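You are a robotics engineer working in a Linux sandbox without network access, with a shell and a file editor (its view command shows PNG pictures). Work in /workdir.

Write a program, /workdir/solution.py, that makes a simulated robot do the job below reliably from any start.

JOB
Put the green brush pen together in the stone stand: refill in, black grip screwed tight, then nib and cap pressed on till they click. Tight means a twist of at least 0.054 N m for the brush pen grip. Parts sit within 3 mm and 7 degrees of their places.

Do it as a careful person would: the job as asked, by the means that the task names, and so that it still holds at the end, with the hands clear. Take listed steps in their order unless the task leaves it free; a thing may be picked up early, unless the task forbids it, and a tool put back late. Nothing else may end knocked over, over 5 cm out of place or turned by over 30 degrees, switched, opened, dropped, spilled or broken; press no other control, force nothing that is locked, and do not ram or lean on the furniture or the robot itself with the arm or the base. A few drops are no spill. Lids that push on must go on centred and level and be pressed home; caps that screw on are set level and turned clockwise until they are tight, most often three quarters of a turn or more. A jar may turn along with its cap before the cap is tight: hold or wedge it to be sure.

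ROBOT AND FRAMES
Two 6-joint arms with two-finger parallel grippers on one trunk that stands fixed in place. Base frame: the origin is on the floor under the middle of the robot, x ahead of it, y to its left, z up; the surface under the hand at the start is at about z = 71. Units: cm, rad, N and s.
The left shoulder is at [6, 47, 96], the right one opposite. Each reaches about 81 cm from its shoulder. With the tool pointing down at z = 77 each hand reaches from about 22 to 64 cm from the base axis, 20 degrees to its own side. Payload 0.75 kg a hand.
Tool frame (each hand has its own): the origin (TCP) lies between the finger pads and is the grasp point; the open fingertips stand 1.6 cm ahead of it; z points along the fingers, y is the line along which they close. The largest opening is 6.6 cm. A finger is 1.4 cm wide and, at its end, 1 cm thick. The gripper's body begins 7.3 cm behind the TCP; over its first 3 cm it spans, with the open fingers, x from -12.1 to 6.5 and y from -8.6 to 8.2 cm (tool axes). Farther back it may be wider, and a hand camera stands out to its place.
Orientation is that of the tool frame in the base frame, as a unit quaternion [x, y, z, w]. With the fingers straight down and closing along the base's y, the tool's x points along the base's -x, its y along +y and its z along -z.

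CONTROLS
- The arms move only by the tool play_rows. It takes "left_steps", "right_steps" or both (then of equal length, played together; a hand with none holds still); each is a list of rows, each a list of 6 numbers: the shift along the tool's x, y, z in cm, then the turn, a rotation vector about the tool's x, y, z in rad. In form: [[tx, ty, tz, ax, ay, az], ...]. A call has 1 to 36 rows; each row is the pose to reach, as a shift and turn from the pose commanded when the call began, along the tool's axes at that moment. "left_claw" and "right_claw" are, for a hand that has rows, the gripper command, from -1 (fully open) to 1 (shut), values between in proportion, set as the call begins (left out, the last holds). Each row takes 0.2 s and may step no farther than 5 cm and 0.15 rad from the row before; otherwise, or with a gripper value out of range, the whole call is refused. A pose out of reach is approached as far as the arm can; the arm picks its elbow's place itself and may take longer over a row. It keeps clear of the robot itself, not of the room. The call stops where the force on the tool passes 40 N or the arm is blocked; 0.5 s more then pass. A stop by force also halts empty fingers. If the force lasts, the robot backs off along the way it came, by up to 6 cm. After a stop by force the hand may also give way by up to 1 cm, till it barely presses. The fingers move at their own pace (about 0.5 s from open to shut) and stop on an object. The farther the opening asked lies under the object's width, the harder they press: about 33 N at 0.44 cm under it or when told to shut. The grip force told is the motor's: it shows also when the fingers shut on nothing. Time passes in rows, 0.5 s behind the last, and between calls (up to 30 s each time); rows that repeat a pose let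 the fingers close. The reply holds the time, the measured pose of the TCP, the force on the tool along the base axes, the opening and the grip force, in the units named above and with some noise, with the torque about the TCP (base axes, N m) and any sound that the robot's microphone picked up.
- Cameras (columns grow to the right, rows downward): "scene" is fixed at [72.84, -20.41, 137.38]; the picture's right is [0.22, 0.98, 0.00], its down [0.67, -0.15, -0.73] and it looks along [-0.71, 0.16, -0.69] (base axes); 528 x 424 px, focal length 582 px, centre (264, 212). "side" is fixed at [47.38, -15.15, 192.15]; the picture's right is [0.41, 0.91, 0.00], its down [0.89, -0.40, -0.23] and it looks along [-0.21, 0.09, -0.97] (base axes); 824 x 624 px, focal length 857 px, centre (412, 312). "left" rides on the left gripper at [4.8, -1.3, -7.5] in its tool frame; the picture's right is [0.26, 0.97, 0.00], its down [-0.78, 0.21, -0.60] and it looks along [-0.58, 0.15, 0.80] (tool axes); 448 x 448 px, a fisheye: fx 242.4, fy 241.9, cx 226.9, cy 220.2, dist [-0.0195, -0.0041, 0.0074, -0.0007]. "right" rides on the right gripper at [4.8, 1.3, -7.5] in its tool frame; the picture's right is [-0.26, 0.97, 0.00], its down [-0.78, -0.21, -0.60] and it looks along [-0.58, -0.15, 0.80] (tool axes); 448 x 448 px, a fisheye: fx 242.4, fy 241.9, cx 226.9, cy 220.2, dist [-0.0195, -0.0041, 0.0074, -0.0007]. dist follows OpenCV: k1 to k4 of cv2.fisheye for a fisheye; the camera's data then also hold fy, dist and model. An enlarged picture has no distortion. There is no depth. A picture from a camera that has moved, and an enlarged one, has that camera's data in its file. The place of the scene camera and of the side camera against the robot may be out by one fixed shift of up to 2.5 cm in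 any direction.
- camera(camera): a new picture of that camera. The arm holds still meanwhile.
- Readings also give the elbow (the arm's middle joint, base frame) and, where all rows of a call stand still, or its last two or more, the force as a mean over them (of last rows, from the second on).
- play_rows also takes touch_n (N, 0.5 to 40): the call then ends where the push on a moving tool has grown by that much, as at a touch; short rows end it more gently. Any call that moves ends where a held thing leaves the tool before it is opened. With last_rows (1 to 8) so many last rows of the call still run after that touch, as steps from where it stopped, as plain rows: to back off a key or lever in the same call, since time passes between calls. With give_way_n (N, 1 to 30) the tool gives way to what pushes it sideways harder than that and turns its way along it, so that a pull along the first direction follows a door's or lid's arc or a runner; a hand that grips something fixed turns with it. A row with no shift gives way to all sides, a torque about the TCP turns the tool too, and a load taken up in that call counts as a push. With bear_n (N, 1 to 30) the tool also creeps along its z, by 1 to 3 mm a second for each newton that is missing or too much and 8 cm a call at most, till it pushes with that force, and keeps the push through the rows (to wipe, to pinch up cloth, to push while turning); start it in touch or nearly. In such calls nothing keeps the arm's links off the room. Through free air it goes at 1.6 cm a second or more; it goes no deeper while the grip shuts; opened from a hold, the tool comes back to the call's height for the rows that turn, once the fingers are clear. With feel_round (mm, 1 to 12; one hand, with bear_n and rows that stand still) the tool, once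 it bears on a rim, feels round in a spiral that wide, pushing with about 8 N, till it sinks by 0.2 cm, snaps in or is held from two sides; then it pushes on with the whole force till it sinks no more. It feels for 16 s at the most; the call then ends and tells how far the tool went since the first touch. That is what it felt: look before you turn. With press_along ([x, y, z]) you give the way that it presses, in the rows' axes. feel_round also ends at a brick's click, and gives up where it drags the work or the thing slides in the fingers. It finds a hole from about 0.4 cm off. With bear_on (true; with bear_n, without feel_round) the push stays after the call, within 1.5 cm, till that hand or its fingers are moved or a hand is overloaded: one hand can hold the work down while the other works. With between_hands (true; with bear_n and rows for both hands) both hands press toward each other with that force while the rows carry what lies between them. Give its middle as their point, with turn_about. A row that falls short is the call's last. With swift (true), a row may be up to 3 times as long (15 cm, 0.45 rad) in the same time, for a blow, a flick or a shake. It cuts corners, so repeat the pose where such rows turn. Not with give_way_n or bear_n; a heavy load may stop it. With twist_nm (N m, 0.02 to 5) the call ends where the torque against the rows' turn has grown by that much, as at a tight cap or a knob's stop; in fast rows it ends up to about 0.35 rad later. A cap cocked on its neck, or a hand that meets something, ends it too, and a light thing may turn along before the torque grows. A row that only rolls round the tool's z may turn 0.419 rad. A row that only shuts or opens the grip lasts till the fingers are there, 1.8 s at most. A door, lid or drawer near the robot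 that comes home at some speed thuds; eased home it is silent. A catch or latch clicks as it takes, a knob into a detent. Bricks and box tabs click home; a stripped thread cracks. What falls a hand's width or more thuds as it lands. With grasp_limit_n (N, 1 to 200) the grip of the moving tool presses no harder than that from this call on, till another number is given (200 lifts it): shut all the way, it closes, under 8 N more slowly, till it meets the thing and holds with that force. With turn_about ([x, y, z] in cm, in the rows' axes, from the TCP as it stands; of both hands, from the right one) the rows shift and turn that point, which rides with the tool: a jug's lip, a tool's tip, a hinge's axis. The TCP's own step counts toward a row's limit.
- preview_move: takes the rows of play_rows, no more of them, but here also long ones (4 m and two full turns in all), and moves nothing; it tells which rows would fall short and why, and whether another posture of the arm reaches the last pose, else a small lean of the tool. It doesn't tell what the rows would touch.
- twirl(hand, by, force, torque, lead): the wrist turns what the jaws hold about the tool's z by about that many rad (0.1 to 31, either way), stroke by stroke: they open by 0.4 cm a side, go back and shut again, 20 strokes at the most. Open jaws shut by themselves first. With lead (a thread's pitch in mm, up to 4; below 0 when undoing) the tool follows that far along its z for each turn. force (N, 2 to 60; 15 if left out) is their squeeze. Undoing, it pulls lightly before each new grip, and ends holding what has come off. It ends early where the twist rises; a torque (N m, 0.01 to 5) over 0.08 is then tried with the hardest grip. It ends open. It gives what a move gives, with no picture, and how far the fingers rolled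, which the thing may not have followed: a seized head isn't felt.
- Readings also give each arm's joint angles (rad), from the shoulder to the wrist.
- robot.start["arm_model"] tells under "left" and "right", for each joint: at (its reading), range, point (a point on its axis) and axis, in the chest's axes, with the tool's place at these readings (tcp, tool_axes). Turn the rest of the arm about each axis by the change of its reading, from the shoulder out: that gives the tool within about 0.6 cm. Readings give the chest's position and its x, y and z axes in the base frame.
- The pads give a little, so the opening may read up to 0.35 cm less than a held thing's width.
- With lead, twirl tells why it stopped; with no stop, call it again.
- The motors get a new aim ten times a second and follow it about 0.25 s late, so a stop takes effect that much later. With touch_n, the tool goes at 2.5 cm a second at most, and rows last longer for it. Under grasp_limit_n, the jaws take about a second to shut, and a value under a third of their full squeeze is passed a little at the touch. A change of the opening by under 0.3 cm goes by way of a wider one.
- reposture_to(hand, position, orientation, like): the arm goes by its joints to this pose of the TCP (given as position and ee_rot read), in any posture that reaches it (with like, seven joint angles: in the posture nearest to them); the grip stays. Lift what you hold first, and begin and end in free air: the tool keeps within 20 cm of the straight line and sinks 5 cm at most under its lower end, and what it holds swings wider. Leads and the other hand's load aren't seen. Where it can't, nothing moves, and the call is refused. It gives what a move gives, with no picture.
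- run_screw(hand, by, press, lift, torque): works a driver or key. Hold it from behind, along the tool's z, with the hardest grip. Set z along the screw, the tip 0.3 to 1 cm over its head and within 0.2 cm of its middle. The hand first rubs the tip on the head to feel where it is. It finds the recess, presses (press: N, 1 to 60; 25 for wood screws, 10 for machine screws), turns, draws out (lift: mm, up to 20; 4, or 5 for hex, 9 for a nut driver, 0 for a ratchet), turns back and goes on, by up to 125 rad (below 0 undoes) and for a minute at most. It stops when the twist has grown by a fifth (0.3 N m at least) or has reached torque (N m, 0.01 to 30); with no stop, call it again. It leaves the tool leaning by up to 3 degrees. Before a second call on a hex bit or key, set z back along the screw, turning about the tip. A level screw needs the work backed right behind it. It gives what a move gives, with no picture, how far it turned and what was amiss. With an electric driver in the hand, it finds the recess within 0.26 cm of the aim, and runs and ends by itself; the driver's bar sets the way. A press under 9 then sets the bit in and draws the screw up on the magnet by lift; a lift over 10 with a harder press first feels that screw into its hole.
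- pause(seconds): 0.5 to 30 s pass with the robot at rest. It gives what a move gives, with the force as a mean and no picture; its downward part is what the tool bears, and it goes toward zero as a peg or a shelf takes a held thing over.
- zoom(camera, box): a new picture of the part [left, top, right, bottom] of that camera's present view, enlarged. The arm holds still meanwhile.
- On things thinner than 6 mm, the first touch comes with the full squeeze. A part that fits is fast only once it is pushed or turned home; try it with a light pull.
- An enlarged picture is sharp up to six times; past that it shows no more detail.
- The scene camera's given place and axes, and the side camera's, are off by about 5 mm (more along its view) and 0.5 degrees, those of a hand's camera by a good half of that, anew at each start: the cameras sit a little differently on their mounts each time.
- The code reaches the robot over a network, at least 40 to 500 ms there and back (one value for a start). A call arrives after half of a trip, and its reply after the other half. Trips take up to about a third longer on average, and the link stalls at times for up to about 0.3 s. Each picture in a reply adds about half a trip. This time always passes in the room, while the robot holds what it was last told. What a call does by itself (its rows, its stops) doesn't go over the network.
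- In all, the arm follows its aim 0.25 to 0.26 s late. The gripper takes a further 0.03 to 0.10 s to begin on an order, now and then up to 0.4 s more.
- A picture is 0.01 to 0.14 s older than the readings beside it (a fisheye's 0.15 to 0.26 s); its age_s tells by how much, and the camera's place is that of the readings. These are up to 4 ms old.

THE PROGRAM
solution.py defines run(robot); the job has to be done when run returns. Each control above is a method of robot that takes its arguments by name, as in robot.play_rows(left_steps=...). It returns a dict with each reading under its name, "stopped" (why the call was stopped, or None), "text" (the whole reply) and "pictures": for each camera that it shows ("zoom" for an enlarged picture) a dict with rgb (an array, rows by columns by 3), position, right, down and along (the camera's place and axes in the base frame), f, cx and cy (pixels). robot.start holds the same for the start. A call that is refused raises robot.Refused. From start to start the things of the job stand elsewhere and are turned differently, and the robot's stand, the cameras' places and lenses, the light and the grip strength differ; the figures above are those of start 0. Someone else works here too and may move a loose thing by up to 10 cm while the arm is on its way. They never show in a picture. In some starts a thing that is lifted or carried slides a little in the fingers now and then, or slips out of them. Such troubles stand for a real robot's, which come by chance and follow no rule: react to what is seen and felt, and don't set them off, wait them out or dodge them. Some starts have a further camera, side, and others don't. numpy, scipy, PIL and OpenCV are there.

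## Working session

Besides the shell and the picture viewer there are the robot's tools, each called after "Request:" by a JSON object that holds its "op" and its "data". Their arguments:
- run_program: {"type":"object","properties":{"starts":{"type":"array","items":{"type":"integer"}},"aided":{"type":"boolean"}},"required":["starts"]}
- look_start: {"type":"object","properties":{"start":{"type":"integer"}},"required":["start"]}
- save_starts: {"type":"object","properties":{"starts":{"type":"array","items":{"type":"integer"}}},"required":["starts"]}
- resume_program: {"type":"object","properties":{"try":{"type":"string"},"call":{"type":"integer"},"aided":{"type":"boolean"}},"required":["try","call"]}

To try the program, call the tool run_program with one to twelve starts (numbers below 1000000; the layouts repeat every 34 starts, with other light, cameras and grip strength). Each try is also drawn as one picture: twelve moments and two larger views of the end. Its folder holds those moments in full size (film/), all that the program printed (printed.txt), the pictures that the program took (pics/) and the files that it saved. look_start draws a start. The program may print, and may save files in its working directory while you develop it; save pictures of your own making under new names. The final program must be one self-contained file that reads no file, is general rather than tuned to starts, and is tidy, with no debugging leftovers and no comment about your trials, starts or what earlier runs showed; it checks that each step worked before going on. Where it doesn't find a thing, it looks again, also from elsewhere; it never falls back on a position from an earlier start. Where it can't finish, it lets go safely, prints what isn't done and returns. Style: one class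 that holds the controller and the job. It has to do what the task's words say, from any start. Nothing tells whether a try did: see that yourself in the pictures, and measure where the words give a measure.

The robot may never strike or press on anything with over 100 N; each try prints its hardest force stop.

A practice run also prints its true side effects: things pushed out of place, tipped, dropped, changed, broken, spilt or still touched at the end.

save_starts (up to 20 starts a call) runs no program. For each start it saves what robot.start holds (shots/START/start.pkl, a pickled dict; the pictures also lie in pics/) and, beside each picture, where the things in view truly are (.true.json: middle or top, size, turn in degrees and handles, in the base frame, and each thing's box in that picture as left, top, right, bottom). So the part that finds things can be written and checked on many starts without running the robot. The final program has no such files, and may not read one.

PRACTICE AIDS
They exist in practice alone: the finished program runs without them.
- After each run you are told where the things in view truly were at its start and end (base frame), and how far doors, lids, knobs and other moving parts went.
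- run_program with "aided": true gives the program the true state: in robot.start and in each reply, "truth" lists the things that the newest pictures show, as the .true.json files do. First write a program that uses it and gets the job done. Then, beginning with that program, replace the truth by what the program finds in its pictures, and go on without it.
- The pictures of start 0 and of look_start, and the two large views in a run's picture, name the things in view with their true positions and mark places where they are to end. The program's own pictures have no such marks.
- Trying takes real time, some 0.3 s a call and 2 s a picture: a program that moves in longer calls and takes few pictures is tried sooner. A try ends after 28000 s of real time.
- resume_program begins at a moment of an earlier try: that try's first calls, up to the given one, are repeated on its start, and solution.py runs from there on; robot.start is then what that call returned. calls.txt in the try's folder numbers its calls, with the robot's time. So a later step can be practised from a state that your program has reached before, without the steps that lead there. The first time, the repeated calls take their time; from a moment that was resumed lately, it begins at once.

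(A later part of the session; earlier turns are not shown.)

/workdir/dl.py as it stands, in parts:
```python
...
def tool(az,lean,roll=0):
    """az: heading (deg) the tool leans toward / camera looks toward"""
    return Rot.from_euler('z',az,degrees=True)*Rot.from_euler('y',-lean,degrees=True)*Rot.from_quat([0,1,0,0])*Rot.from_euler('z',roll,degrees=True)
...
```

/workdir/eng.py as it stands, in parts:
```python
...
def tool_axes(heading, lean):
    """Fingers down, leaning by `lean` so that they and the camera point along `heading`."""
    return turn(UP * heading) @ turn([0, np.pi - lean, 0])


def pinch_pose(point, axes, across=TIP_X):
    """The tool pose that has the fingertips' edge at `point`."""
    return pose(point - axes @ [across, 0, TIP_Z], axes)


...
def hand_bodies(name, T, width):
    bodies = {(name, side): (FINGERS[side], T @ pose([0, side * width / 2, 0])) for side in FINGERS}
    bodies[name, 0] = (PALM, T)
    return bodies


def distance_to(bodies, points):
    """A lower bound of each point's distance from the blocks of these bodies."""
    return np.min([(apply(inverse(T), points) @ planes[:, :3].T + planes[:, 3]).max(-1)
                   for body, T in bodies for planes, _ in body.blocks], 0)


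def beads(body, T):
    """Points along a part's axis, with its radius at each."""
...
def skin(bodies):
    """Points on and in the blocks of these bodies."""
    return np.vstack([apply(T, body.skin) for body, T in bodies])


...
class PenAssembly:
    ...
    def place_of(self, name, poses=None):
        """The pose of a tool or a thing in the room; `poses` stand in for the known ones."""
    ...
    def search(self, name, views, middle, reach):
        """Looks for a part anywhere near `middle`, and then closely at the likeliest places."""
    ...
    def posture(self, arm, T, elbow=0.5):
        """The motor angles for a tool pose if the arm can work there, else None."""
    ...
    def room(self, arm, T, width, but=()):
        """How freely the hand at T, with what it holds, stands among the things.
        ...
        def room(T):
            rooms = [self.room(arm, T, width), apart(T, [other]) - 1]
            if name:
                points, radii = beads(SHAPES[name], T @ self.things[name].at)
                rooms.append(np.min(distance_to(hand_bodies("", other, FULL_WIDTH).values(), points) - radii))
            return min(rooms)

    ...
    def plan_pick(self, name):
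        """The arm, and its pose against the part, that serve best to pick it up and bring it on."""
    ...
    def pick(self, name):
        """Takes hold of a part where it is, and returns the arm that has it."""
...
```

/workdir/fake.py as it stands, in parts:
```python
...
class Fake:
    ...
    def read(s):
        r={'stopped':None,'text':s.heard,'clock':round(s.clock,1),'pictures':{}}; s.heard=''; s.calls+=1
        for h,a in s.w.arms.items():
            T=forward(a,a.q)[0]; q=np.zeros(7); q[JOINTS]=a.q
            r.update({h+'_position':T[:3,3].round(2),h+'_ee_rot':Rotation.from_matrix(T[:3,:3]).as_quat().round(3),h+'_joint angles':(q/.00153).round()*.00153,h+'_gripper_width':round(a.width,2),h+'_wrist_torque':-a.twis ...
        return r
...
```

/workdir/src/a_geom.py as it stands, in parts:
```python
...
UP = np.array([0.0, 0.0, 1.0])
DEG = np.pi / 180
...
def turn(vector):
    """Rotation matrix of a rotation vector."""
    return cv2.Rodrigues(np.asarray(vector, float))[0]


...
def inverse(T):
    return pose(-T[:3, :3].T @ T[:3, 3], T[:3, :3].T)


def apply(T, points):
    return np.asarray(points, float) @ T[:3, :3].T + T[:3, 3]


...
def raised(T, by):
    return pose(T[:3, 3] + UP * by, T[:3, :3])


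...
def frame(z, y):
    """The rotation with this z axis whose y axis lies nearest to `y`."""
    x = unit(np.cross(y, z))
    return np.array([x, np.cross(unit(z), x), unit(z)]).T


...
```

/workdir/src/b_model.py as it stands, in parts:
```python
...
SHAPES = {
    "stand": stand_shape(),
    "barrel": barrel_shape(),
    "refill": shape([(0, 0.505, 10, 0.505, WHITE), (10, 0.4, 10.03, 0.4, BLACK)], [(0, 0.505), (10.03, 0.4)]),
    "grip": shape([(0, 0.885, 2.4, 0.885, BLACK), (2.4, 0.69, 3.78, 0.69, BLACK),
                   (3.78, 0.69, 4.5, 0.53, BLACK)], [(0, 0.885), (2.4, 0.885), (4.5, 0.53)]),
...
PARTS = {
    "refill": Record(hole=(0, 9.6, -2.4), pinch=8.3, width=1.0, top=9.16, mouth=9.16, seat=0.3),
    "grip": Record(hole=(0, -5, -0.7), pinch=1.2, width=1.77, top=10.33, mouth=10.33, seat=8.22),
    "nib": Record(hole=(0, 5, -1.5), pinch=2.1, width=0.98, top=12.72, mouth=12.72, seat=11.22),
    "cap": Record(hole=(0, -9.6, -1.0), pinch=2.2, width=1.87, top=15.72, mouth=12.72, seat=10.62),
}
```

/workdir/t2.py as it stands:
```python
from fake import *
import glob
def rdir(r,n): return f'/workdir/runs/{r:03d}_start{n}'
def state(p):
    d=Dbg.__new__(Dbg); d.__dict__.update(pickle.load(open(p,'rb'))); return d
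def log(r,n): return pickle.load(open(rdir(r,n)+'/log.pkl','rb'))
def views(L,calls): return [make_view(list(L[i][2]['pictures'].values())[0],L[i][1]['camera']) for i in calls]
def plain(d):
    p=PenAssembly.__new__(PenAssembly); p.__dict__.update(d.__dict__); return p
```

```bash
cd /workdir; sed -n '/DROP/,$p' runs/026_start2074/dbg.txt | grep -v " see \|^      left\|^      right\|^      refill" | cut -c1-200 | head -75
```

```text
44 ## DROP refill ('refill', 'mid') [0.14 1.79 9.53]
45 !! play_rows None ['heard: thud']
Setback in putting the refill in: the refill slipped out of the fingers
47 r mv 8 by [-11.53 -15.66  -1.33] miss [-0.02  0.07  0.64] dq [ -2 -19   0   9  -1 -10] F [-0.2, 1.3, 0.4] w 6.6
48 l mv 4 by [ 3.57 -6.06 -0.25] miss [-0.12  0.04 -0.13] dq [ 3  1  2 -3  1  3] F [-2.0, 1.1, -1.3] w 6.62
52 >> inspect refill .. (0.04, 0.04, 0.5, 0.03, 0.03) [0.  0.  0.3] -> 0 cpu 3.4 clock 139.8
      TRUE [0.2 2.  5. ] 0 EST [0.01 0.03 2.5 ]
52 >> seat_gap refill -> inf cpu 3.4 clock 139.8
54 >> inspect refill .. (0.2, 0.2, 0.1, 0.05, 0.05) -> 0 cpu 1.8 clock 139.8
      TRUE [0.2 2.  5. ] 0 EST [-8.41  8.98 -3.79]
54 >> inspect refill .. (0.2, 0.2, 0.1, 0.05, 0.05) -> 0 cpu 1.8 clock 139.8
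      TRUE [0.2 2.  5. ] 0 EST [-8.06  8.58 -3.9 ]
54 >> confirm refill [29.73  6.64 72.83] -> False cpu 4.4 clock 139.8
      TRUE [0.2 2.  5. ] 0 EST None
56 >> inspect refill .. (0.2, 0.2, 0.1, 0.05, 0.05) -> 0.736 cpu 2.4 clock 139.8
      TRUE [0.2 2.  5. ] 0 EST [-6.53 -0.39 -0.1 ]
56 >> inspect refill .. (0.2, 0.2, 0.1, 0.05, 0.05) -> 0 cpu 2.1 clock 139.8
      TRUE [0.2 2.  5. ] 0 EST [-7.24 -0.24  0.44]
56 >> confirm refill [31.41 -2.4  76.  ] -> True cpu 5.2 clock 139.8
      TRUE [0.2 2.  5. ] 0 EST [-6.53 -0.39 -0.1 ]
56 >> search refill .. [38.49 -6.76 75.6 ] 20 -> True cpu 29.5 clock 139.8
      TRUE [0.2 2.  5. ] 0 EST [-6.53 -0.39 -0.1 ]
56 >> survey refill -> None cpu 35.8 clock 139.8
56 >> plan_pick refill -> ('left', array([-0.56,  1.37,  8.28])) cpu 13.0 clock 139.8
57 r mv 4 by [-4.43 -5.46 -0.55] miss [0.04 0.06 0.64] dq [  7 -23  -1 -21  -1  26] F [3.8, 1.6, 5.1] w 6.6
58 l mv 12 by [  2.82 -18.74 -14.76] miss [-0.08  0.46 -0.86] dq [-1  7 12 -2 -1  5] F [-7.3, 17.1, -0.2] w 2.42
59 >> inspect refill .. (0.2, 0.2, 0.1, 0.05, 0.05) -> 0.627 cpu 2.2 clock 199.7
      TRUE [0.2 2.  5. ] 0 EST [-6.55 -0.39 -0.08]
60 l mv 2 by [-0.27 -0.61  1.07] miss [ 0.01  0.05 -0.54] dq [-1 12 -6  0  0  5] F [7.2, -19.2, -1.8] w 2.42
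61 l mv 2 by [ 0.01 -0.05 -1.16] miss [-0.03  0.06  0.01] dq [ 0  0 -2  3  6  0] F [1.3, -4.1, -0.6] w 2.42
62 >> inspect refill .. (0.2, 0.2, 0.1, 0.05, 0.05) -> 0.671 cpu 1.1 clock 207.1
      TRUE [0.2 2.  5. ] 0 EST [-6.56 -0.39 -0.09]
63 l mv 3 by [ 0.02 -0.02 -0.62] miss [-0.04 -0.02 -0.2 ] dq [ 0  3  2  0 -6  0] F [6.1, -18.6, -1.1] w 2.42
64 l mv 1 by [0.03 0.02 0.2 ] miss [-0.03  0.05 -0.26] dq [ 0  3  3  1 -4  0] F [5.1, -13.8, -1.8] w 2.42
65 l mv 1 by [ 0.03 -0.05  0.26] miss [-0.02  0.08 -0.28] dq [ 0  3  2 -1 -2  3] F [0.0, 3.2, -2.3] w 2.42
66 l mv 1 by [ 0.02 -0.08  0.28] miss [-0.05  0.05 -0.31] dq [ 0  4  3  0 -5  1] F [7.2, -19.8, -2.9] w 2.42
67 l mv 2 by [ 0.04 -0.05  0.31] miss [ 0.02  0.08 -0.21] dq [ 0  3  0 -3  0  1] F [7.3, -18.0, -2.8] w 2.42
Setback in putting the refill in: the fingers missed the refill
70 l mv 12 by [-2.68 18.77 17.02] miss [ 0.02 -0.02  0.84] dq [  0 -20   3  -2  -4   4] F [-1.2, 1.9, -1.4] w 6.6
71 r mv 4 by [ 4.47  5.41 -0.58] miss [ 0.03 -0.17  0.2 ] dq [-3 -8  0 -3  7 -1] F [2.4, -0.4, -2.6] w 6.6
75 >> inspect refill .. (0.2, 0.2, 0.1, 0.05, 0.05) -> 0.782 cpu 2.1 clock 231.5
      TRUE [0.3 2.  5. ] 0 EST [-6.46 -0.87 -0.26]
75 >> inspect refill .. (0.2, 0.2, 0.1, 0.05, 0.05) -> 0 cpu 2.0 clock 231.5
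      TRUE [0.3 2.  5. ] 0 EST [-7.   -0.58  0.24]
75 >> confirm refill [31.71 -2.36 75.66] -> True cpu 4.8 clock 231.5
      TRUE [0.3 2.  5. ] 0 EST [-6.46 -0.87 -0.26]
      grip [-4.99 -8.72 -0.18] tilt [  0.26 -12.04]
      grip [-4.99 -8.67 -0.15] tilt [  0.18 -12.48]
77 >> inspect grip .. (0.2, 0.2, 0.1, 0.05, 0.05) -> 0.875 cpu 2.2 clock 231.5
      TRUE [-5.  -9.2  2.1] 13 EST [-4.98 -9.16  2.05]
77 >> confirm grip [ 33.63 -15.76  75.78] -> True cpu 2.6 clock 231.5
      TRUE [-5.  -9.2  2.1] 13 EST [-4.98 -9.16  2.05]
77 >> search grip .. [38.49 -6.76 75.6 ] 20 -> True cpu 7.2 clock 231.5
      TRUE [-5.  -9.2  2.1] 13 EST [-4.98 -9.16  2.05]
77 >> survey refill -> None cpu 15.0 clock 231.5
77 >> plan_pick refill -> ('left', array([-0.49,  1.2 ,  7.58])) cpu 11.7 clock 231.5
78 r mv 2 by [-1.93 -2.21 -0.23] miss [-0.04  0.05  0.41] dq [  1 -12  -2   2   4  -3] F [-0.7, 1.9, -0.3] w 6.6
79 l mv 28 by [  2.99 -18.77 -15.69] miss [0.06 0.07 0.08] dq [-2 -3  3  3  0  2] F [1.3, -2.6, 0.0] w 2.4
80 >> inspect refill .. (0.2, 0.2, 0.1, 0.05, 0.05) -> 0.729 cpu 1.4 clock 271.6
      TRUE [0.3 2.  5. ] 0 EST [-6.49 -0.87 -0.26]
81 l mv 3 by [-0.14 -0.03 -1.86] miss [0.04 0.   0.55] dq [-1 -9 -1  3 10 -5] F [6.5, -17.1, 7.6] w 2.44
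82 >> inspect refill .. (0.2, 0.2, 0.1, 0.05, 0.05) -> 0.698 cpu 1.5 clock 276.0
      TRUE [0.3 2.  5. ] 0 EST [-6.48 -0.87 -0.29]
83 !! play_rows stopped in row 5 (left hand): the force on the tool passed its limit at 40 N (the readings are from after the stop); the commanded pose is now the measured one ['stops so far: 1, the h
84 !! reposture_to None ['stops so far: 1, the hardest at 40 N']
84 l mv 4 by [-0.02 -0.01 -1.17] miss [ 0.01 -0.02  1.21] dq [  1 -20  -2  -1  21  -5] F [-3.9, 10.6, -0.1] w 2.41
85 !! play_rows None ['stops so far: 1, the hardest at 40 N']
85 l mv 2 by [ 0.01  0.03 -1.21] miss [ 0.1  -0.2   1.19] dq [  0 -18  -4   0  12 -10] F [3.9, -11.5, 13.2] w 2.42
86 !! play_rows None ['stops so far: 1, the hardest at 40 N']
86 l mv 5 by [-0.09  0.21 -1.18] miss [ 0.08 -0.22  1.19] dq [  0 -21   3   0   5  -5] F [-10.2, 22.9, 11.5] w 2.41
87 !! play_rows None ['stops so far: 1, the hardest at 40 N']
87 l mv 2 by [-0.07  0.23 -1.19] miss [ 0.1  -0.23  1.18] dq [  1 -17  -4  -2  11  -8] F [-1.6, 3.8, 14.8] w 2.41
88 !! play_rows stopped in row 5 (left hand): the force on the tool passed its limit at 40 N (the readings are from after the stop); the commanded pose is now the measured one ['stops so far: 2, the h
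89 !! reposture_to None ['stops so far: 2, the hardest at 40 N']
89 l mv 5 by [-0.09  0.23 -1.17] miss [ 0.05 -0.22  1.21] dq [  2 -18  -3  -5  12  -1] F [-9.0, 20.1, 2.5] w 2.44
```

View /workdir/runs/026_start2074/film.png

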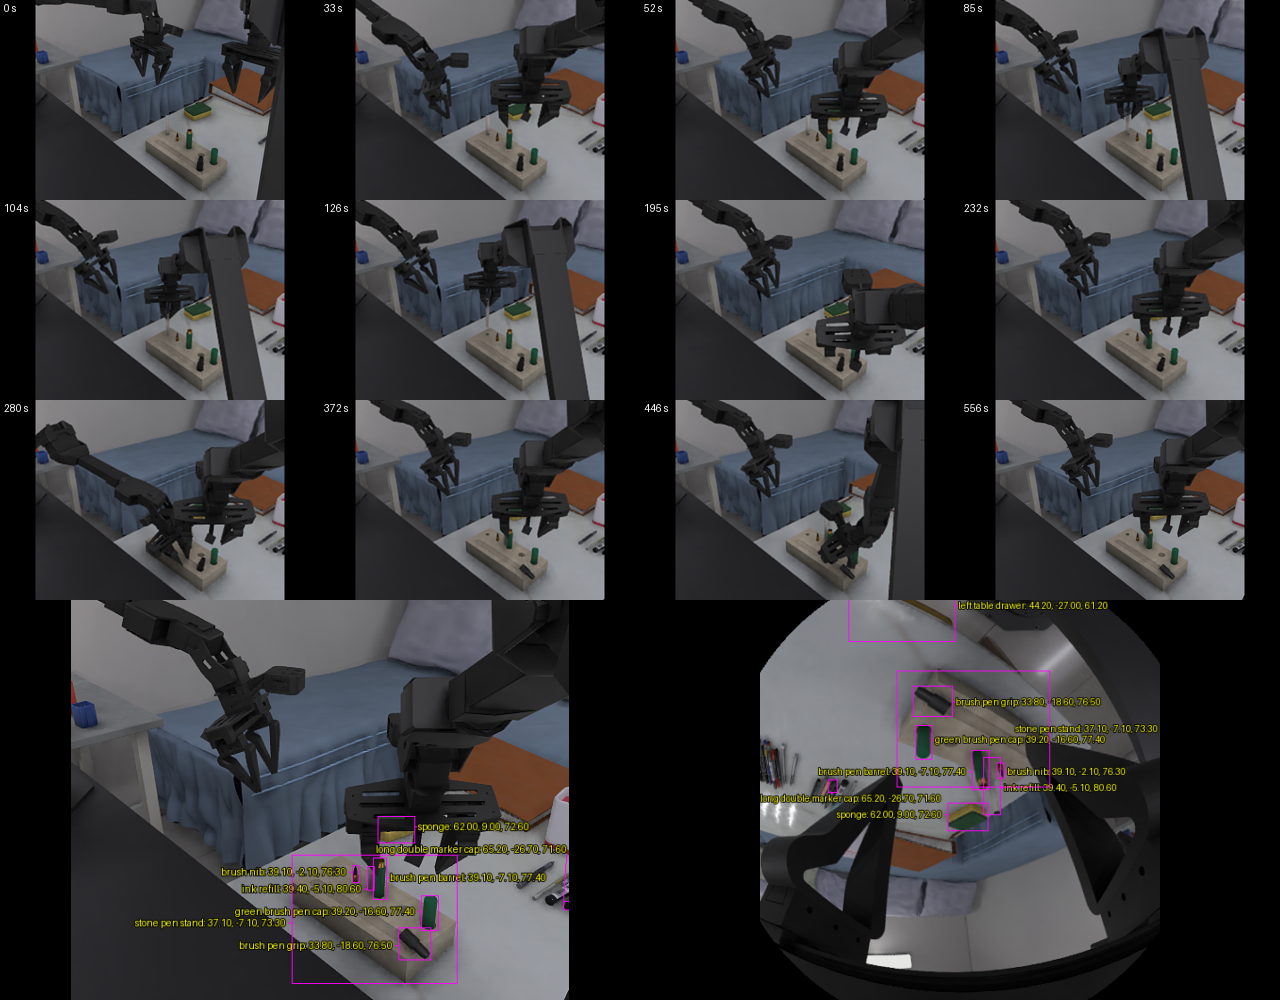

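```bash
cd /workdir; awk '/^def table_tone/{exit} {print}' src/c_vision.py | sed -n '/^def cast/,$p' | awk '/^def cast/{p=1} /^def /{ if ($0 ~ /cast|visible_edges|find_edges|def fit|def share/) s=1; else {s=0; print $0} } s{print}'
```

```text
def cast(scene, eye, directions):
    """Distance, body number and material of what each ray from the camera pose `eye` meets."""
    depth = np.full(len(directions), np.inf)
    body = np.full(len(directions), -1)
    material = np.full(len(directions), TABLE)
    for number, (shape, T) in enumerate(scene.values()):
        local = inverse(T) @ eye
        origin, ways = local[:3, 3], directions @ local[:3, :3].T
        hits = [(hit_cone(cone, origin, ways), stuff) for *cone, stuff in shape.cones]
        hits += [(hit_block(planes, origin, ways), stuff) for planes, stuff in shape.blocks]
        for t, stuff in hits:
            nearer = t < depth
            depth[nearer], body[nearer], material[nearer] = t[nearer], number, stuff
    return depth, body, material


def outline(shape, eye, spacing):
def visible_edges(view, eye, scene, names, step=4.0):
    """The edge points of the named bodies that the view should show, with the change of tone
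    that is expected across each."""
    found = []
    for name in names:
        shape, T = scene[name]
        local = inverse(eye) @ T
        spacing = step * shape.sparse * np.linalg.norm(local[:3, 3]) / view.focal[0]
        points, tangents = outline(shape, inverse(local)[:3, 3], max(spacing, 0.03))
        seen = apply(local, points)
        pixels = project(view, seen)
        along = project(view, apply(local, points + 0.01 * tangents)) - pixels
        keep = in_view(view, pixels) & (seen[:, 2] > 0.5)
        found.append((np.full(keep.sum(), list(scene).index(name)), points[keep], pixels[keep],
                      unit(along[keep])[:, ::-1] * [1, -1], np.linalg.norm(seen[keep], axis=1)))
    owner, points, pixels, normals, distance = map(np.concatenate, zip(*found))
    offsets = np.array([1.2, -1.2, 3.5, -3.5])[:, None, None]
    depth, body, material = (a.reshape(4, -1) for a in cast(
        scene, eye, rays(view, pixels + offsets * normals).reshape(-1, 3)))
    slack = 0.25 + 5 * distance / view.focal[0]
    own = (body[:2] == owner) & (np.abs(depth[:2] - distance) < 3 * slack)
    hidden = (depth < distance - slack) & (body != owner)
    hidden[:2] |= np.all(depth[:2] < distance - slack, 0)
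    crease = np.all(material[:2] == STONE, 0)
    keep = own.any(0) & ~hidden.any(0) & ((material[0] != material[1]) | crease)
    change = TONES[material[0]] - TONES[material[1]]
    keep &= crease | (np.linalg.norm(change, axis=1) > 0.05)
    change[:, 0] -= np.clip(change[:, 0], -0.35, 0.35)          # shade can undo a small step
    vague = crease | np.any(material[:2] == WHITE, 0) & (np.linalg.norm(change, axis=1) < 0.4)
    return Record(owner=owner[keep], points=points[keep], pixels=pixels[keep],
                  normals=normals[keep], change=change[keep], vague=vague[keep])


def strength(edges, difference):
def find_edges(view, edges, reach):
    """For each edge point the offset along its normal to the likeliest edge in the picture,
    and that edge's weight."""
    steps = np.arange(-reach - 1.5, reach + 1.51, 0.5)
    line = edges.pixels + steps[:, None, None] * edges.normals
    side = edges.normals[:, ::-1] * [1, -1]
    profile = sum(sample(view.image, line + k * side) for k in (-1.2, 0, 1.2)) / 3
    response = strength(edges, profile[4:] - profile[:-4])
    middle, at = response[1:-1], steps[3:-3, None]
    peak = (middle >= response[:-2]) & (middle > response[2:])
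    enough = 0.03 + 0.2 * np.linalg.norm(edges.change, axis=1) * ~edges.vague
    quality = middle / (middle + enough)
    best = np.argmax(peak * quality * np.exp(-0.35 * (at / reach) ** 2), 0)
    column = np.arange(len(best))
    before, here, after = (response[best + k, column] for k in range(3))
    fine = np.clip(0.5 * (before - after) / np.minimum(before - 2 * here + after, -1e-6), -1, 1)
    weight = np.clip(quality[best, column] * 3.5 - 1, 0, 1) * peak[best, column]
    return at[best, 0] + 0.5 * fine, weight


def to_pixels(view, eye, scene, edges):
def fit(views, arrange, spread, names, start=None, reaches=(6, 4, 2.5, 2)):
    """Fits unknowns to the edges in several views.

    arrange(x) gives the cameras' poses and the scene {name: (shape, pose)}; spread is the prior
    standard deviation of each unknown about zero. A reach is in pixels of a view that has a
    focal length of 250; enlarged views search wider in proportion, less so at the end.
    """
    spread = np.asarray(spread, float)
    x = np.zeros(len(spread)) if start is None else np.array(start, float)
    for reach in reaches:
        eyes, scene = arrange(x)
        matches = []
        for view in views:
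            edges = visible_edges(view, eyes[view.camera], scene, names)
            if len(edges.owner):
                wide = round(2 + (reach - 2) * max(1, view.focal[0] / 300) + 0.01, 0)
                matches.append((view, edges, *find_edges(view, edges, wide), wide))
        if not matches:
            return Record(x=x, cov=np.diag(spread ** 2), tally={})

        def misfit(values):
            cameras, bodies = arrange(values)
            return np.concatenate([
                np.sum((to_pixels(v, cameras[v.camera], bodies, e) - e.pixels) * e.normals, 1) - at
                for v, e, at, _, _ in matches])

        weight = np.concatenate([m[3] for m in matches])
        width = np.concatenate([np.full(len(m[3]), m[4], float) for m in matches])
        residual = misfit(x)
        slopes = np.array([(misfit(x + 1e-4 * row) - residual) / 1e-4 for row in np.eye(len(x))]).T
        step = np.zeros(len(x))
        for tightness in (1.0, 0.6, 0.4, 0.3, 0.25, 0.25):
            left = residual + slopes @ step
            w = weight / (1 + (left / (tightness * width + 0.1)) ** 2) ** 2 / 4
            normal = slopes.T @ (slopes * w[:, None]) + np.diag(spread ** -2)
            step = -np.linalg.solve(normal, slopes.T @ (w * residual) + x / spread ** 2)
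        x = x + step
    good = (weight > 0.3) & (np.abs(residual + slopes @ step) < 1.2)
    tally = {}
    keys = [(v.camera, list(scene)[n]) for v, e, *_ in matches for n in e.owner]
    for key, hit in zip(keys, good):
        tally[key] = tally.get(key, 0) + np.array([hit, 1])
    return Record(x=x, cov=np.linalg.inv(normal), tally=tally)


def share(result, camera=None, body=None):
    """The part of the expected edge points that a fit found, and how many those are."""
    found, expected = sum((n for (c, b), n in result.tally.items()
                           if camera in (None, c) and body in (None, b)), np.zeros(2))
    return found / max(expected, 1), int(found)


def contrast(view, edges, pixels, normals, width):
def shake_fit(view, eye, scene, names, pivot, cov, rng):
```

```bash
cd /workdir; sed -n '/DROP/,$p' runs/026_start2253/dbg.txt | grep -v " see \|^      left\|^      right\|^      nib\|reposture_to None\|play_rows None \['stops" | cut -c1-150 | head -48
```

```text
290 ## DROP nib ('nib', 'low') [0.24 4.98 2.54]
Setback in pressing the nib on: the nib slipped out of the fingers
293 l mv 15 by [-12.44   7.63  12.07] miss [ 0.04 -0.08  0.75] dq [  2 -15   0  -4  -4  -1] F [0.3, -0.1, -0.1] w 6.6
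297 >> inspect nib .. (0.04, 0.04, 0.5, 0.03, 0.03) [ 0.    0.   11.22] -> 0 cpu 3.3 clock 827.3
      TRUE [-1.   4.2  1.5] 39 EST [-0.   -0.   10.67]
297 >> seat_gap nib -> inf cpu 3.3 clock 827.3
299 >> inspect nib .. (0.2, 0.2, 0.1, 0.05, 0.05) -> 0.81 cpu 2.4 clock 827.3
      TRUE [-1.   4.2  1.5] 39 EST [-0.99  4.21  1.49]
299 >> confirm nib [50.12 -1.27 74.95] -> True cpu 2.8 clock 827.3
      TRUE [-1.   4.2  1.5] 39 EST [-0.99  4.21  1.49]
299 >> search nib .. [49.65 -6.4  75.6 ] 20 -> True cpu 9.7 clock 827.3
      TRUE [-1.   4.2  1.5] 39 EST [-0.99  4.21  1.49]
299 >> survey nib -> None cpu 14.6 clock 827.3
299 >> plan_pick nib -> ('left', array([0.24, 0.84, 3.3 ])) cpu 5.7 clock 827.3
300 r mv 3 by [ 0.02 -0.05 -0.89] miss [0.17 0.09 1.05] dq [ -1 -19  -6   1   2   1] F [1.4, 0.7, 4.0] w 6.59
301 l mv 16 by [ 10.48  -8.75 -12.87] miss [-0.07 -0.08 -0.19] dq [ 2  4 -1  2 -2  0] F [3.2, -3.3, -1.3] w 2.31
302 >> inspect nib .. (0.2, 0.2, 0.1, 0.05, 0.05) -> 0.786 cpu 1.2 clock 860.0
      TRUE [-1.   4.2  1.5] 39 EST [-0.99  4.2   1.47]
303 l mv 3 by [ 0.11  0.12 -2.37] miss [-0.1   0.03  0.39] dq [  0 -12  12   8  -5 -14] F [-1.5, 2.1, -2.3] w 2.31
304 >> inspect nib .. (0.2, 0.2, 0.1, 0.05, 0.05) -> 0.871 cpu 1.3 clock 864.3
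      TRUE [-1.   4.2  1.5] 39 EST [-0.99  4.17  1.44]
305 l mv 4 by [ 0.08 -0.04 -1.03] miss [-0.1   0.07 -0.31] dq [ 1  3  6 -1 -7  5] F [0.3, -0.4, -3.6] w 2.34
306 l mv 2 by [ 0.1  -0.07  0.31] miss [ 0.04 -0.09  0.2 ] dq [ 1 -3  1 -2 -4  1] F [1.3, -1.7, -2.6] w 2.34
307 l mv 1 by [-0.05  0.08 -0.2 ] miss [-0.06  0.03 -0.05] dq [ 0 -1  4  3 -3 -9] F [9.7, -10.0, -1.4] w 2.34
Setback in pressing the nib on: the fingers missed the nib
310 l mv 16 by [-10.58   8.66  15.33] miss [0.04 0.22 0.21] dq [ -3 -12  12  -1 -10   1] F [0.6, -0.6, -1.1] w 6.55
314 >> inspect nib .. (0.2, 0.2, 0.1, 0.05, 0.05) -> 0.941 cpu 2.8 clock 883.0
      TRUE [-1.5  3.6  0.5] 90 EST [-1.53  3.58  0.49]
314 >> inspect nib .. (0.2, 0.2, 0.1, 0.05, 0.05) -> 0 cpu 2.6 clock 883.0
      TRUE [-1.5  3.6  0.5] 90 EST [-0.87  3.45 -0.07]
314 >> confirm nib [50.61 -1.26 75.64] -> True cpu 6.0 clock 883.0
      TRUE [-1.5  3.6  0.5] 90 EST [-1.53  3.58  0.49]
314 >> search nib .. [49.65 -6.4  75.6 ] 20 -> True cpu 13.3 clock 883.0
      TRUE [-1.5  3.6  0.5] 90 EST [-1.53  3.58  0.49]
314 >> survey nib -> None cpu 15.4 clock 883.0
314 >> plan_pick nib -> ('right', array([0.43, 0.49, 3.43])) cpu 11.6 clock 883.0
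315 l mv 2 by [-1.96  2.07 -0.15] miss [0.11 0.04 0.25] dq [-1 -7  3 -4 -6  4] F [5.8, -5.7, 1.9] w 6.55
317 r mv 30 by [ 11.31  15.69 -14.22] miss [-0.01  0.1   0.02] dq [  1   1  -6  17   0 -13] F [-0.6, 0.0, -1.9] w 2.43
318 >> inspect nib .. (0.2, 0.2, 0.1, 0.05, 0.05) -> 0.882 cpu 1.3 clock 930.4
      TRUE [-1.5  3.6  0.5] 90 EST [-1.52  3.59  0.47]
319 r mv 3 by [-0.01 -0.13 -1.77] miss [0.05 0.26 0.45] dq [ 2 -5 -5  2  1  3] F [0.5, 2.4, -1.1] w 2.43
320 >> inspect nib .. (0.2, 0.2, 0.1, 0.05, 0.05) -> 0.896 cpu 1.3 clock 934.9
      TRUE [-1.5  3.6  0.5] 90 EST [-1.52  3.59  0.45]
321 r mv 4 by [-0.01 -0.28 -1.02] miss [0.04 0.41 1.1 ] dq [  3 -18   1  -1  -3   8] F [-8.4, -11.0, 9.7] w 2.36
322 r mv 4 by [-0.02 -0.39 -1.07] miss [0.03 0.45 1.1 ] dq [  4 -16   0  -8   2  13] F [-4.5, -4.8, 7.2] w 2.34
323 r mv 2 by [ 0.   -0.47 -1.13] miss [0.05 0.41 1.04] dq [  6 -13  -6   9  11  -1] F [-7.0, -6.7, 10.9] w 2.32
324 r mv 4 by [-0.04 -0.39 -1.02] miss [0.03 0.43 1.06] dq [  6 -14  -7  21   8 -13] F [-7.7, -6.4, 9.9] w 2.32
325 r mv 4 by [-0.01 -0.41 -1.03] miss [0.05 0.44 1.1 ] dq [  5 -15  -5   9   7  -5] F [-3.8, -0.4, 9.4] w 2.31
```

```bash
cd /workdir; sed -n '/DROP/,$p' runs/026_start2253/dbg.txt | grep "Setback\|plan_pick\|stopped in" | cut -c1-130; echo; sed -n '/DROP/,$p' runs/026_start1907/dbg.txt | grep "Setback\|plan_pick\|stopped in\|lay_down\|confirm\|heard" | cut -c1-130; cat > t7.py <<'EOF'
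from t2 import *
r,n,c,h=int(sys.argv[1]),int(sys.argv[2]),int(sys.argv[3]),sys.argv[4]; name=sys.argv[5]
p=plain(state(rdir(r,n)+f'/st/{c}.pkl')); arm=p.arms[h]; T=p.tool(arm)
print('tool',T.round(2),'q',arm.q)
for k in p.things:
    if k=='stand': continue
    pts,rad=beads(SHAPES[k],p.place_of(k))
    for key,b in hand_bodies(h,T,arm.width).items():
        d=distance_to([b],pts)-rad; i=d.argmin()
        if d[i]<4: print(k,key,'%.2f'%d[i],'in tool',apply(inverse(T),pts[i]))
EOF
python t7.py 26 2253 320 right nib
```

```text
Setback in pressing the nib on: the nib slipped out of the fingers
299 >> plan_pick nib -> ('left', array([0.24, 0.84, 3.3 ])) cpu 5.7 clock 827.3
Setback in pressing the nib on: the fingers missed the nib
314 >> plan_pick nib -> ('right', array([0.43, 0.49, 3.43])) cpu 11.6 clock 883.0
Setback in pressing the nib on: the fingers can't get round the nib
332 >> plan_pick nib -> ('right', array([0.43, 0.49, 3.43])) cpu 9.1 clock 966.8
343 !! play_rows stopped in row 3 (right hand): the force on the tool passed its limit at 40 N (the readings are from after the st
Setback in pressing the nib on: the fingers can't get round the nib
352 >> plan_pick nib -> ('right', array([0.43, 0.49, 3.43])) cpu 10.4 clock 1040.5
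358 !! play_rows stopped in row 4 (right hand): the force on the tool passed its limit at 40 N (the readings are from after the st
Setback in pressing the nib on: the right hand was held up
366 >> plan_pick nib -> ('right', array([0.43, 0.49, 3.43])) cpu 9.3 clock 1102.3
374 !! play_rows stopped in row 6 (right hand): the force on the tool passed its limit at 40 N (the readings are from after the st
376 !! play_rows stopped in row 5 (right hand): the force on the tool passed its limit at 40 N (the readings are from after the st
Setback in pressing the nib on: the right hand was held up
384 >> plan_pick nib -> ('right', array([0.43, 0.49, 3.43])) cpu 9.1 clock 1169.9
Setback in pressing the nib on: the fingers can't get round the nib
403 >> plan_pick nib -> ('right', array([0.43, 0.49, 3.43])) cpu 8.4 clock 1243.8
412 !! play_rows stopped in row 4 (right hand): the force on the tool passed its limit at 40 N (the readings are from after the st
Setback in pressing the nib on: the right hand was held up

242 !! play_rows None ['heard: thud']
Setback in pressing the nib on: the nib slipped out of the fingers
251 >> confirm nib [54.86 -9.92 71.32] -> False cpu 3.0 clock 616.1
253 >> confirm nib [54.71 -9.86 71.8 ] -> False cpu 3.0 clock 616.1
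255 >> confirm nib [ 57.21 -11.44  71.31] -> True cpu 5.2 clock 616.1
255 >> plan_pick nib -> ('right', array([ 1.38, -0.41,  2.46])) cpu 12.2 clock 616.1
Setback in pressing the nib on: the fingers missed the nib
271 >> confirm nib [55.11 -9.64 71.54] -> False cpu 3.0 clock 680.3
273 >> confirm nib [55.18 -9.55 71.47] -> False cpu 2.9 clock 680.3
275 >> confirm nib [ 48.98 -15.88  75.62] -> False cpu 3.2 clock 680.3
281 >> confirm nib [53.47 -8.62 72.12] -> True cpu 2.7 clock 705.4
281 >> plan_pick nib -> ('right', array([-1.38,  0.41,  2.46])) cpu 13.7 clock 705.4
Setback in pressing the nib on: the fingers missed the nib
300 >> confirm nib [55.94 -8.47 71.54] -> False cpu 2.7 clock 767.9
302 >> confirm nib [55.48 -7.42 71.28] -> True cpu 2.1 clock 767.9
302 >> plan_pick nib -> ('right', array([-1.38,  0.4 ,  2.46])) cpu 12.7 clock 767.9
309 !! play_rows stopped in row 7 (right hand): the force on the tool passed its limit at 40 N (the readings are from after the st
Setback in pressing the nib on: the fingers missed the nib
320 >> confirm nib [55.35 -7.17 71.53] -> True cpu 2.5 clock 826.0
320 >> plan_pick nib -> ('right', array([-1.38,  0.4 ,  2.46])) cpu 13.0 clock 826.0
Setback in pressing the nib on: the fingers missed the nib
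337 >> confirm nib [ 48.82 -16.15  75.62] -> False cpu 3.0 clock 874.2
339 >> confirm nib [37.7  -5.12 71.61] -> False cpu 0.6 clock 874.2
341 >> confirm nib [37.8   4.48 70.94] -> False cpu 0.6 clock 874.2
347 >> confirm nib [56.1  -6.42 71.88] -> True cpu 2.4 clock 895.7
347 >> plan_pick nib -> ('right', array([-1.29,  0.14,  2.82])) cpu 10.2 clock 895.7
352 !! play_rows stopped in row 4 (right hand): the force on the tool passed its limit at 40 N (the readings are from after the st
Setback in pressing the nib on: the right hand was held up
358 >> confirm nib [37.39 -4.53 71.19] -> False cpu 0.5 clock 938.1
360 >> confirm nib [37.36 -2.26 71.47] -> False cpu 0.5 clock 938.1
362 >> confirm nib [37.5   1.72 71.25] -> False cpu 0.5 clock 938.1
368 >> confirm nib [56.1  -6.47 72.51] -> True cpu 3.6 clock 955.5
Setback in pressing the nib on: no hand can take the nib where it is
374 >> confirm nib [ 32.19 -24.61  71.35] -> False cpu 1.8 clock 983.0
376 >> confirm nib [ 36.86 -17.45  71.21] -> False cpu 0.5 clock 983.0
378 >> confirm nib [38.17  4.93 71.22] -> False cpu 0.5 clock 983.0
384 >> confirm nib [56.02 -6.47 72.2 ] -> True cpu 4.1 clock 1003.1
Setback in pressing the nib on: no hand can take the nib where it isTraceback (most recent call last):
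  File "/workdir/t7.py", line 3, in <module>
    p=plain(state(rdir(r,n)+f'/st/{c}.pkl')); arm=p.arms[h]; T=p.tool(arm)
            ~~~~~^^^^^^^^^^^^^^^^^^^^^^^^^^
  File "/workdir/t2.py", line 5, in state
    d=Dbg.__new__(Dbg); d.__dict__.update(pickle.load(open(p,'rb'))); return d
                                                      ~~~~^^^^^^^^
FileNotFoundError: [Errno 2] No such file or directory: '/workdir/runs/026_start2253/st/320.pkl'
```

View /workdir/runs/026_start2253/ov/320.jpg

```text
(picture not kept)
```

```bash
cd /workdir; ls runs/026_start2253/st | sort -n | tr '\n' ' ' | cut -c1-900; echo; ls runs/026_start1907/st | wc -l; du -sh runs; df -h . | tail -1; sed -n '318,324p' runs/026_start2253/calls.txt | cut -c1-250; ls runs/*/log.pkl 2>/dev/null | wc -l
```

```text
6.pkl 8.pkl 10.pkl 12.pkl 12mount.pkl 12survey.pkl 16.pkl 18.pkl 18pick.pkl 20.pkl 23.pkl 38.pkl 38line_up.pkl 40.pkl 46insert.pkl 59.pkl 61.pkl 61pick.pkl 79.pkl 79line_up.pkl 81.pkl 91insert.pkl 102line_up.pkl 107insert.pkl 274.pkl 276.pkl 276pick.pkl 292mount.pkl 292survey.pkl 295.pkl 297.pkl 299.pkl 299pick.pkl 309mount.pkl 309survey.pkl 312.pkl 314.pkl 314pick.pkl 325mount.pkl 325survey.pkl 345mount.pkl 345survey.pkl 350.pkl 352.pkl 352pick.pkl 359mount.pkl 359survey.pkl 364.pkl 366.pkl 366pick.pkl 377mount.pkl 377survey.pkl 382.pkl 384.pkl 384pick.pkl 396mount.pkl 396survey.pkl 401.pkl 403.pkl 403pick.pkl 413withdraw.pkl 

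89
4.9G	runs
/dev/vda        252G  7.0G   75G   9% /
318 930.8 s camera
319 934.9 s play_rows
320 935.3 s camera
321 939.5 s play_rows
322 942.3 s play_rows
323 944.6 s play_rows
324 947.4 s play_rows
10
```

```bash
cd /workdir; cat > t7.py <<'EOF'
from t2 import *
r,n,c,name=int(sys.argv[1]),int(sys.argv[2]),sys.argv[3],sys.argv[4]
p=plain(state(rdir(r,n)+f'/st/{c}.pkl')); arm,hold=p.plan_pick(name); G=p.place_of(name)@hold
print(arm.name,'tool',G.round(2),'q',p.posture(arm,G),'part',p.place_of(name)[:3,3],p.place_of(name)[:3,2],'tip',np.arcsin(G[2,1])/DEG)
for up in (0,1.1):
  T=raised(G,up); print('up',up,'room',p.room(arm,T,PARTS[name].width+1.3,but=[name]))
  for k in p.things:
    if k in('stand',name): continue
    pts,rad=beads(SHAPES[k],p.place_of(k))
    for key,b in hand_bodies(arm.name,T,PARTS[name].width+1.4).items():
        d=distance_to([b],pts)-rad; i=d.argmin()
        if d[i]<3: print(k,key,'%.2f'%d[i],'in tool',apply(inverse(T),pts[i]))
  for key,b in hand_bodies(arm.name,T,PARTS[name].width+1.4).items(): print(key,'lowest',skin([b])[:,2].min().round(2))
EOF
python t7.py 26 2253 314pick nib; ls runs/026_start1907/st | grep pick | tr '\n' ' '; python t7.py 26 1907 302pick nib;  sed -n '/^302 >> plan_pick/,/^3.. >> confirm/p' runs/026_start1907/dbg.txt | grep -v " see \|^      left\|^      right\|^      nib\|reposture_to None\|play_rows None \['stops" | cut -c1-150 | head -22
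```

```text
right tool [[ 0.39  0.54  0.75 47.25]
 [ 0.56 -0.78  0.28 -3.25]
 [ 0.73  0.31 -0.61 76.7 ]
 [ 0.    0.    0.    1.  ]] q [ 1.    0.94  1.37 -1.56  0.52 -1.56] part [50.19 -1.45 76.11] [-0.82 -0.57 -0.01] tip 17.999697585687407
up 0 room 0.5433042482601451
barrel ('right', 1) 1.08 in tool [-1.85  3.34  1.77]
barrel ('right', -1) 2.81 in tool [-3.31  2.72  2.99]
cap ('right', 0) 2.44 in tool [-4.2  11.87 -3.99]
refill ('right', 1) 1.48 in tool [-1.72  3.39  1.66]
grip ('right', 1) 1.27 in tool [ 2.33  5.1  -1.7 ]
grip ('right', 0) 2.61 in tool [ 5.1   6.27 -4.  ]
('right', 1) lowest 76.1
('right', -1) lowest 75.33
('right', 0) lowest 72.43
up 1.1 room 1.1171367638572436
barrel ('right', 1) 1.07 in tool [-1.92  3.31  1.83]
barrel ('right', -1) 2.78 in tool [-3.39  2.69  3.05]
cap ('right', 0) 2.76 in tool [-4.67 11.68 -3.6 ]
refill ('right', 1) 1.47 in tool [-1.83  3.35  1.75]
grip ('right', 1) 1.24 in tool [ 1.53  4.76 -1.04]
grip ('right', 0) 3.00 in tool [ 4.82  6.15 -3.77]
('right', 1) lowest 77.2
('right', -1) lowest 76.43
('right', 0) lowest 73.53
18pick.pkl 223pick.pkl 255pick.pkl 302pick.pkl 78pick.pkl right tool [[-0.73  0.65  0.2  56.85]
 [ 0.68  0.69  0.23 -9.2 ]
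 [ 0.01  0.31 -0.95 72.96]
 [ 0.    0.    0.    1.  ]] q [0.64 1.04 1.02 0.11 0.73 1.31] part [55.35 -7.18 71.62] [ 0.73 -0.68 -0.01] tip 17.998326891515514
up 0 room 0.9924589638544683
barrel ('right', 0) 2.71 in tool [10.11 -4.63 -3.83]
cap ('right', 0) 0.99 in tool [  3.83 -10.4   -9.47]
grip ('right', 0) 2.81 in tool [10.2  -2.86 -9.27]
('right', 1) lowest 71.95
('right', -1) lowest 71.18
('right', 0) lowest 77.22
up 1.1 room 0.9962128145520888
barrel ('right', 0) 2.71 in tool [10.11 -4.66 -3.74]
cap ('right', 0) 1.00 in tool [  3.83 -10.31  -9.74]
grip ('right', 0) 2.80 in tool [10.18 -3.2  -8.23]
('right', 1) lowest 73.05
('right', -1) lowest 72.28
('right', 0) lowest 78.32
302 >> plan_pick nib -> ('right', array([-1.38,  0.4 ,  2.46])) cpu 12.7 clock 767.9
303 r mv 15 by [ 23.51  10.39 -19.23] miss [-0.61 -0.18 -1.61] dq [ 3 25  2  1  0 -1] F [0.2, 1.1, -4.9] w 2.38
304 >> inspect nib .. (0.2, 0.2, 0.1, 0.05, 0.05) -> 0.775 cpu 0.8 clock 800.1
      TRUE [11.4 -2.  -4.1] 90 EST [11.38 -1.97 -4.07]
305 r mv 2 by [0.57 0.1  1.46] miss [-0.09  0.08 -0.49] dq [ 2  9  0 -1 -8 -1] F [9.7, 7.1, -2.6] w 2.38
306 r mv 2 by [ 0.09 -0.08 -1.21] miss [-0.11 -0.08 -0.18] dq [-1  1  4  2 -1  0] F [5.3, 4.1, 2.9] w 2.49
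307 >> inspect nib .. (0.2, 0.2, 0.1, 0.05, 0.05) -> 0.827 cpu 0.8 clock 805.2
      TRUE [11.4 -2.  -4.1] 90 EST [11.39 -1.93 -4.12]
308 r mv 2 by [ 0.11  0.13 -0.47] miss [ 0.01 -0.12  0.5 ] dq [ -2 -11   2  -2  12  10] F [-4.1, -4.2, 11.5] w 2.61
309 !! play_rows stopped in row 7 (right hand): the force on the tool passed its limit at 40 N (the readings are from after the stop); the commanded p
310 r mv 2 by [-0.02  0.1  -0.51] miss [ 0.1  -0.03  0.56] dq [-1 -8 -4 -3 14  3] F [-6.5, -4.3, 1.4] w 2.59
311 r mv 2 by [-0.09  0.02 -0.56] miss [0.22 0.05 0.54] dq [-2 -8 -1  4  2 -3] F [-7.6, -5.0, 7.8] w 2.62
312 r mv 2 by [-0.21 -0.07 -0.55] miss [0.2  0.05 0.55] dq [-2 -9  0  2  1 -3] F [-9.2, -7.8, 6.5] w 2.61
313 r mv 2 by [-0.2  -0.07 -0.56] miss [0.26 0.07 0.53] dq [-1 -6 -6 -1  4  3] F [-6.2, -4.2, 9.0] w 2.65
Setback in pressing the nib on: the fingers missed the nib
316 r mv 17 by [-23.96 -10.77  20.24] miss [0.27 0.04 0.91] dq [ -5 -21  -2   1  -6  -3] F [-1.3, -3.5, 2.8] w 6.57
320 >> inspect nib .. (0.2, 0.2, 0.1, 0.05, 0.05) -> 0.779 cpu 2.0 clock 826.0
      TRUE [11.4 -1.9 -4.1] 90 EST [11.35 -1.85 -3.93]
320 >> confirm nib [55.35 -7.17 71.53] -> True cpu 2.5 clock 826.0
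```

```bash
cd /workdir; cat > t8.py <<'EOF'
from t2 import *
import re
for d in sorted(glob.glob('runs/02[56]_*')):
    if not os.path.exists(d+'/dbg.txt'): continue
    L=open(d+'/dbg.txt').read().split('\n'); seen=0
    for i,l in enumerate(L):
        m=re.match(r"(\d+) >> plan_pick (\w+) -> \('(\w+)', array\((.*?)\)\)",l)
        if not m or not os.path.exists(f'{d}/st/{m[1]}pick.pkl'): continue
        p=plain(state(f'{d}/st/{m[1]}pick.pkl')); name=m[2]; P=p.place_of(name); t=np.array(eval(m[4]))
        if P[2,2]>.7: continue
        arm=p.arms[m[3]]; point,axis=apply(P,UP*PARTS[name].pinch),P[:3,2]; best=[]
        for slant,flip,tip in product((40,48,54,60,75,90,105,120,135),(0,np.pi),(0,8,-8,18,-18,28,-28)):
            T=pinch_pose(point,turn(axis*tip*DEG)@frame(axis,np.cross(UP,axis))@tool_axes(0,slant*DEG)@turn(UP*flip))
            best.append((np.linalg.norm((inverse(P)@T)[:3,3]-t),slant,flip,tip,T))
        e,slant,flip,tip,T=min(best,key=lambda b:b[0])
        mv=[]; k=0; end=''
        for x in L[i+1:]:
            if '>> inspect' in x: k+=1
            if 'Setback' in x or '>> pick' in x: end=x[-40:] if 'Setback' in x else 'ok'; break
            if k>=2 and ' mv ' in x: mv.append(re.search(r'miss \[(.*?)\]',x)[1].split()[2])
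        low=min(skin([b])[:,2].min() for key,b in hand_bodies('',T,PARTS[name].width+1.4).items() if key[1])-point[2]+PARTS[name].width/2
        print(d[5:],name,slant,'f' if flip else ' ',tip,'axis z %.2f low %.2f'%(axis[2],low),mv,end)
EOF
python t8.py
```

```text
025_start1884 nib 90   0 axis z 0.08 low 0.45 ['-0.04'] ok
025_start1884 nib 48 f 0 axis z -0.17 low 0.10 [] ib on: the nib is no longer where it was
025_start1884 nib 48 f 0 axis z -0.11 low 0.12 ['-0.08'] ok
025_start1993 cap 105 f 0 axis z 0.01 low 0.80 ['0.1'] ok
025_start1993 cap 40 f 0 axis z 0.00 low 0.56 ['0.04', '-0.03', '0.1'] ok
026_start1907 nib 90   18 axis z -0.02 low 0.07 ['0.37', '0.36', '0.35', '0.37', '0.33'] g the nib on: the fingers missed the nib
026_start1907 nib 90   18 axis z -0.01 low 0.08 ['0.5', '0.56', '0.54', '0.55', '0.53'] g the nib on: the fingers missed the nib
026_start2074 refill 105   18 axis z -0.03 low -0.02 ['-0.2', '-0.26', '-0.28', '-0.31', '-0.21'] refill in: the fingers missed the refill
026_start2074 refill 105 f 18 axis z -0.06 low -0.00 ['1.21', '1.19', '1.19', '1.18', '1.21'] refill in: the fingers missed the refill
026_start2074 refill 105   18 axis z 0.03 low -0.04 ['-0.16', '0.02'] refill in: the fingers missed the refill
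026_start2074 refill 105   18 axis z -0.01 low -0.02 ['0.87', '0.91', '0.88', '0.88', '0.89'] : the fingers can't get round the refill
026_start2074 refill 48 f 0 axis z 0.03 low 0.18 ['-0.01'] refill in: the fingers missed the refill
026_start2074 refill 48 f 0 axis z 0.03 low 0.18 ['-0.03'] refill in: the fingers missed the refill
026_start2074 refill 60 f 0 axis z 0.01 low 0.26 ['0.05', '0.01'] refill in: the fingers missed the refill
026_start2253 nib 40   18 axis z -0.01 low -0.28 ['1.1', '1.1', '1.04', '1.06', '1.1']  on: the fingers can't get round the nib
026_start2253 nib 40   18 axis z -0.00 low -0.28 [] g the nib on: the right hand was held up
026_start2253 nib 40   18 axis z -0.00 low -0.28 ['1.2', '1.1'] g the nib on: the right hand was held up
026_start2253 nib 40   18 axis z -0.00 low -0.28 ['1.16', '1.08', '1.08', '1.06', '1.1']  on: the fingers can't get round the nib
026_start2253 nib 40   18 axis z -0.00 low -0.28 ['1.08', '1.05'] g the nib on: the right hand was held up
```

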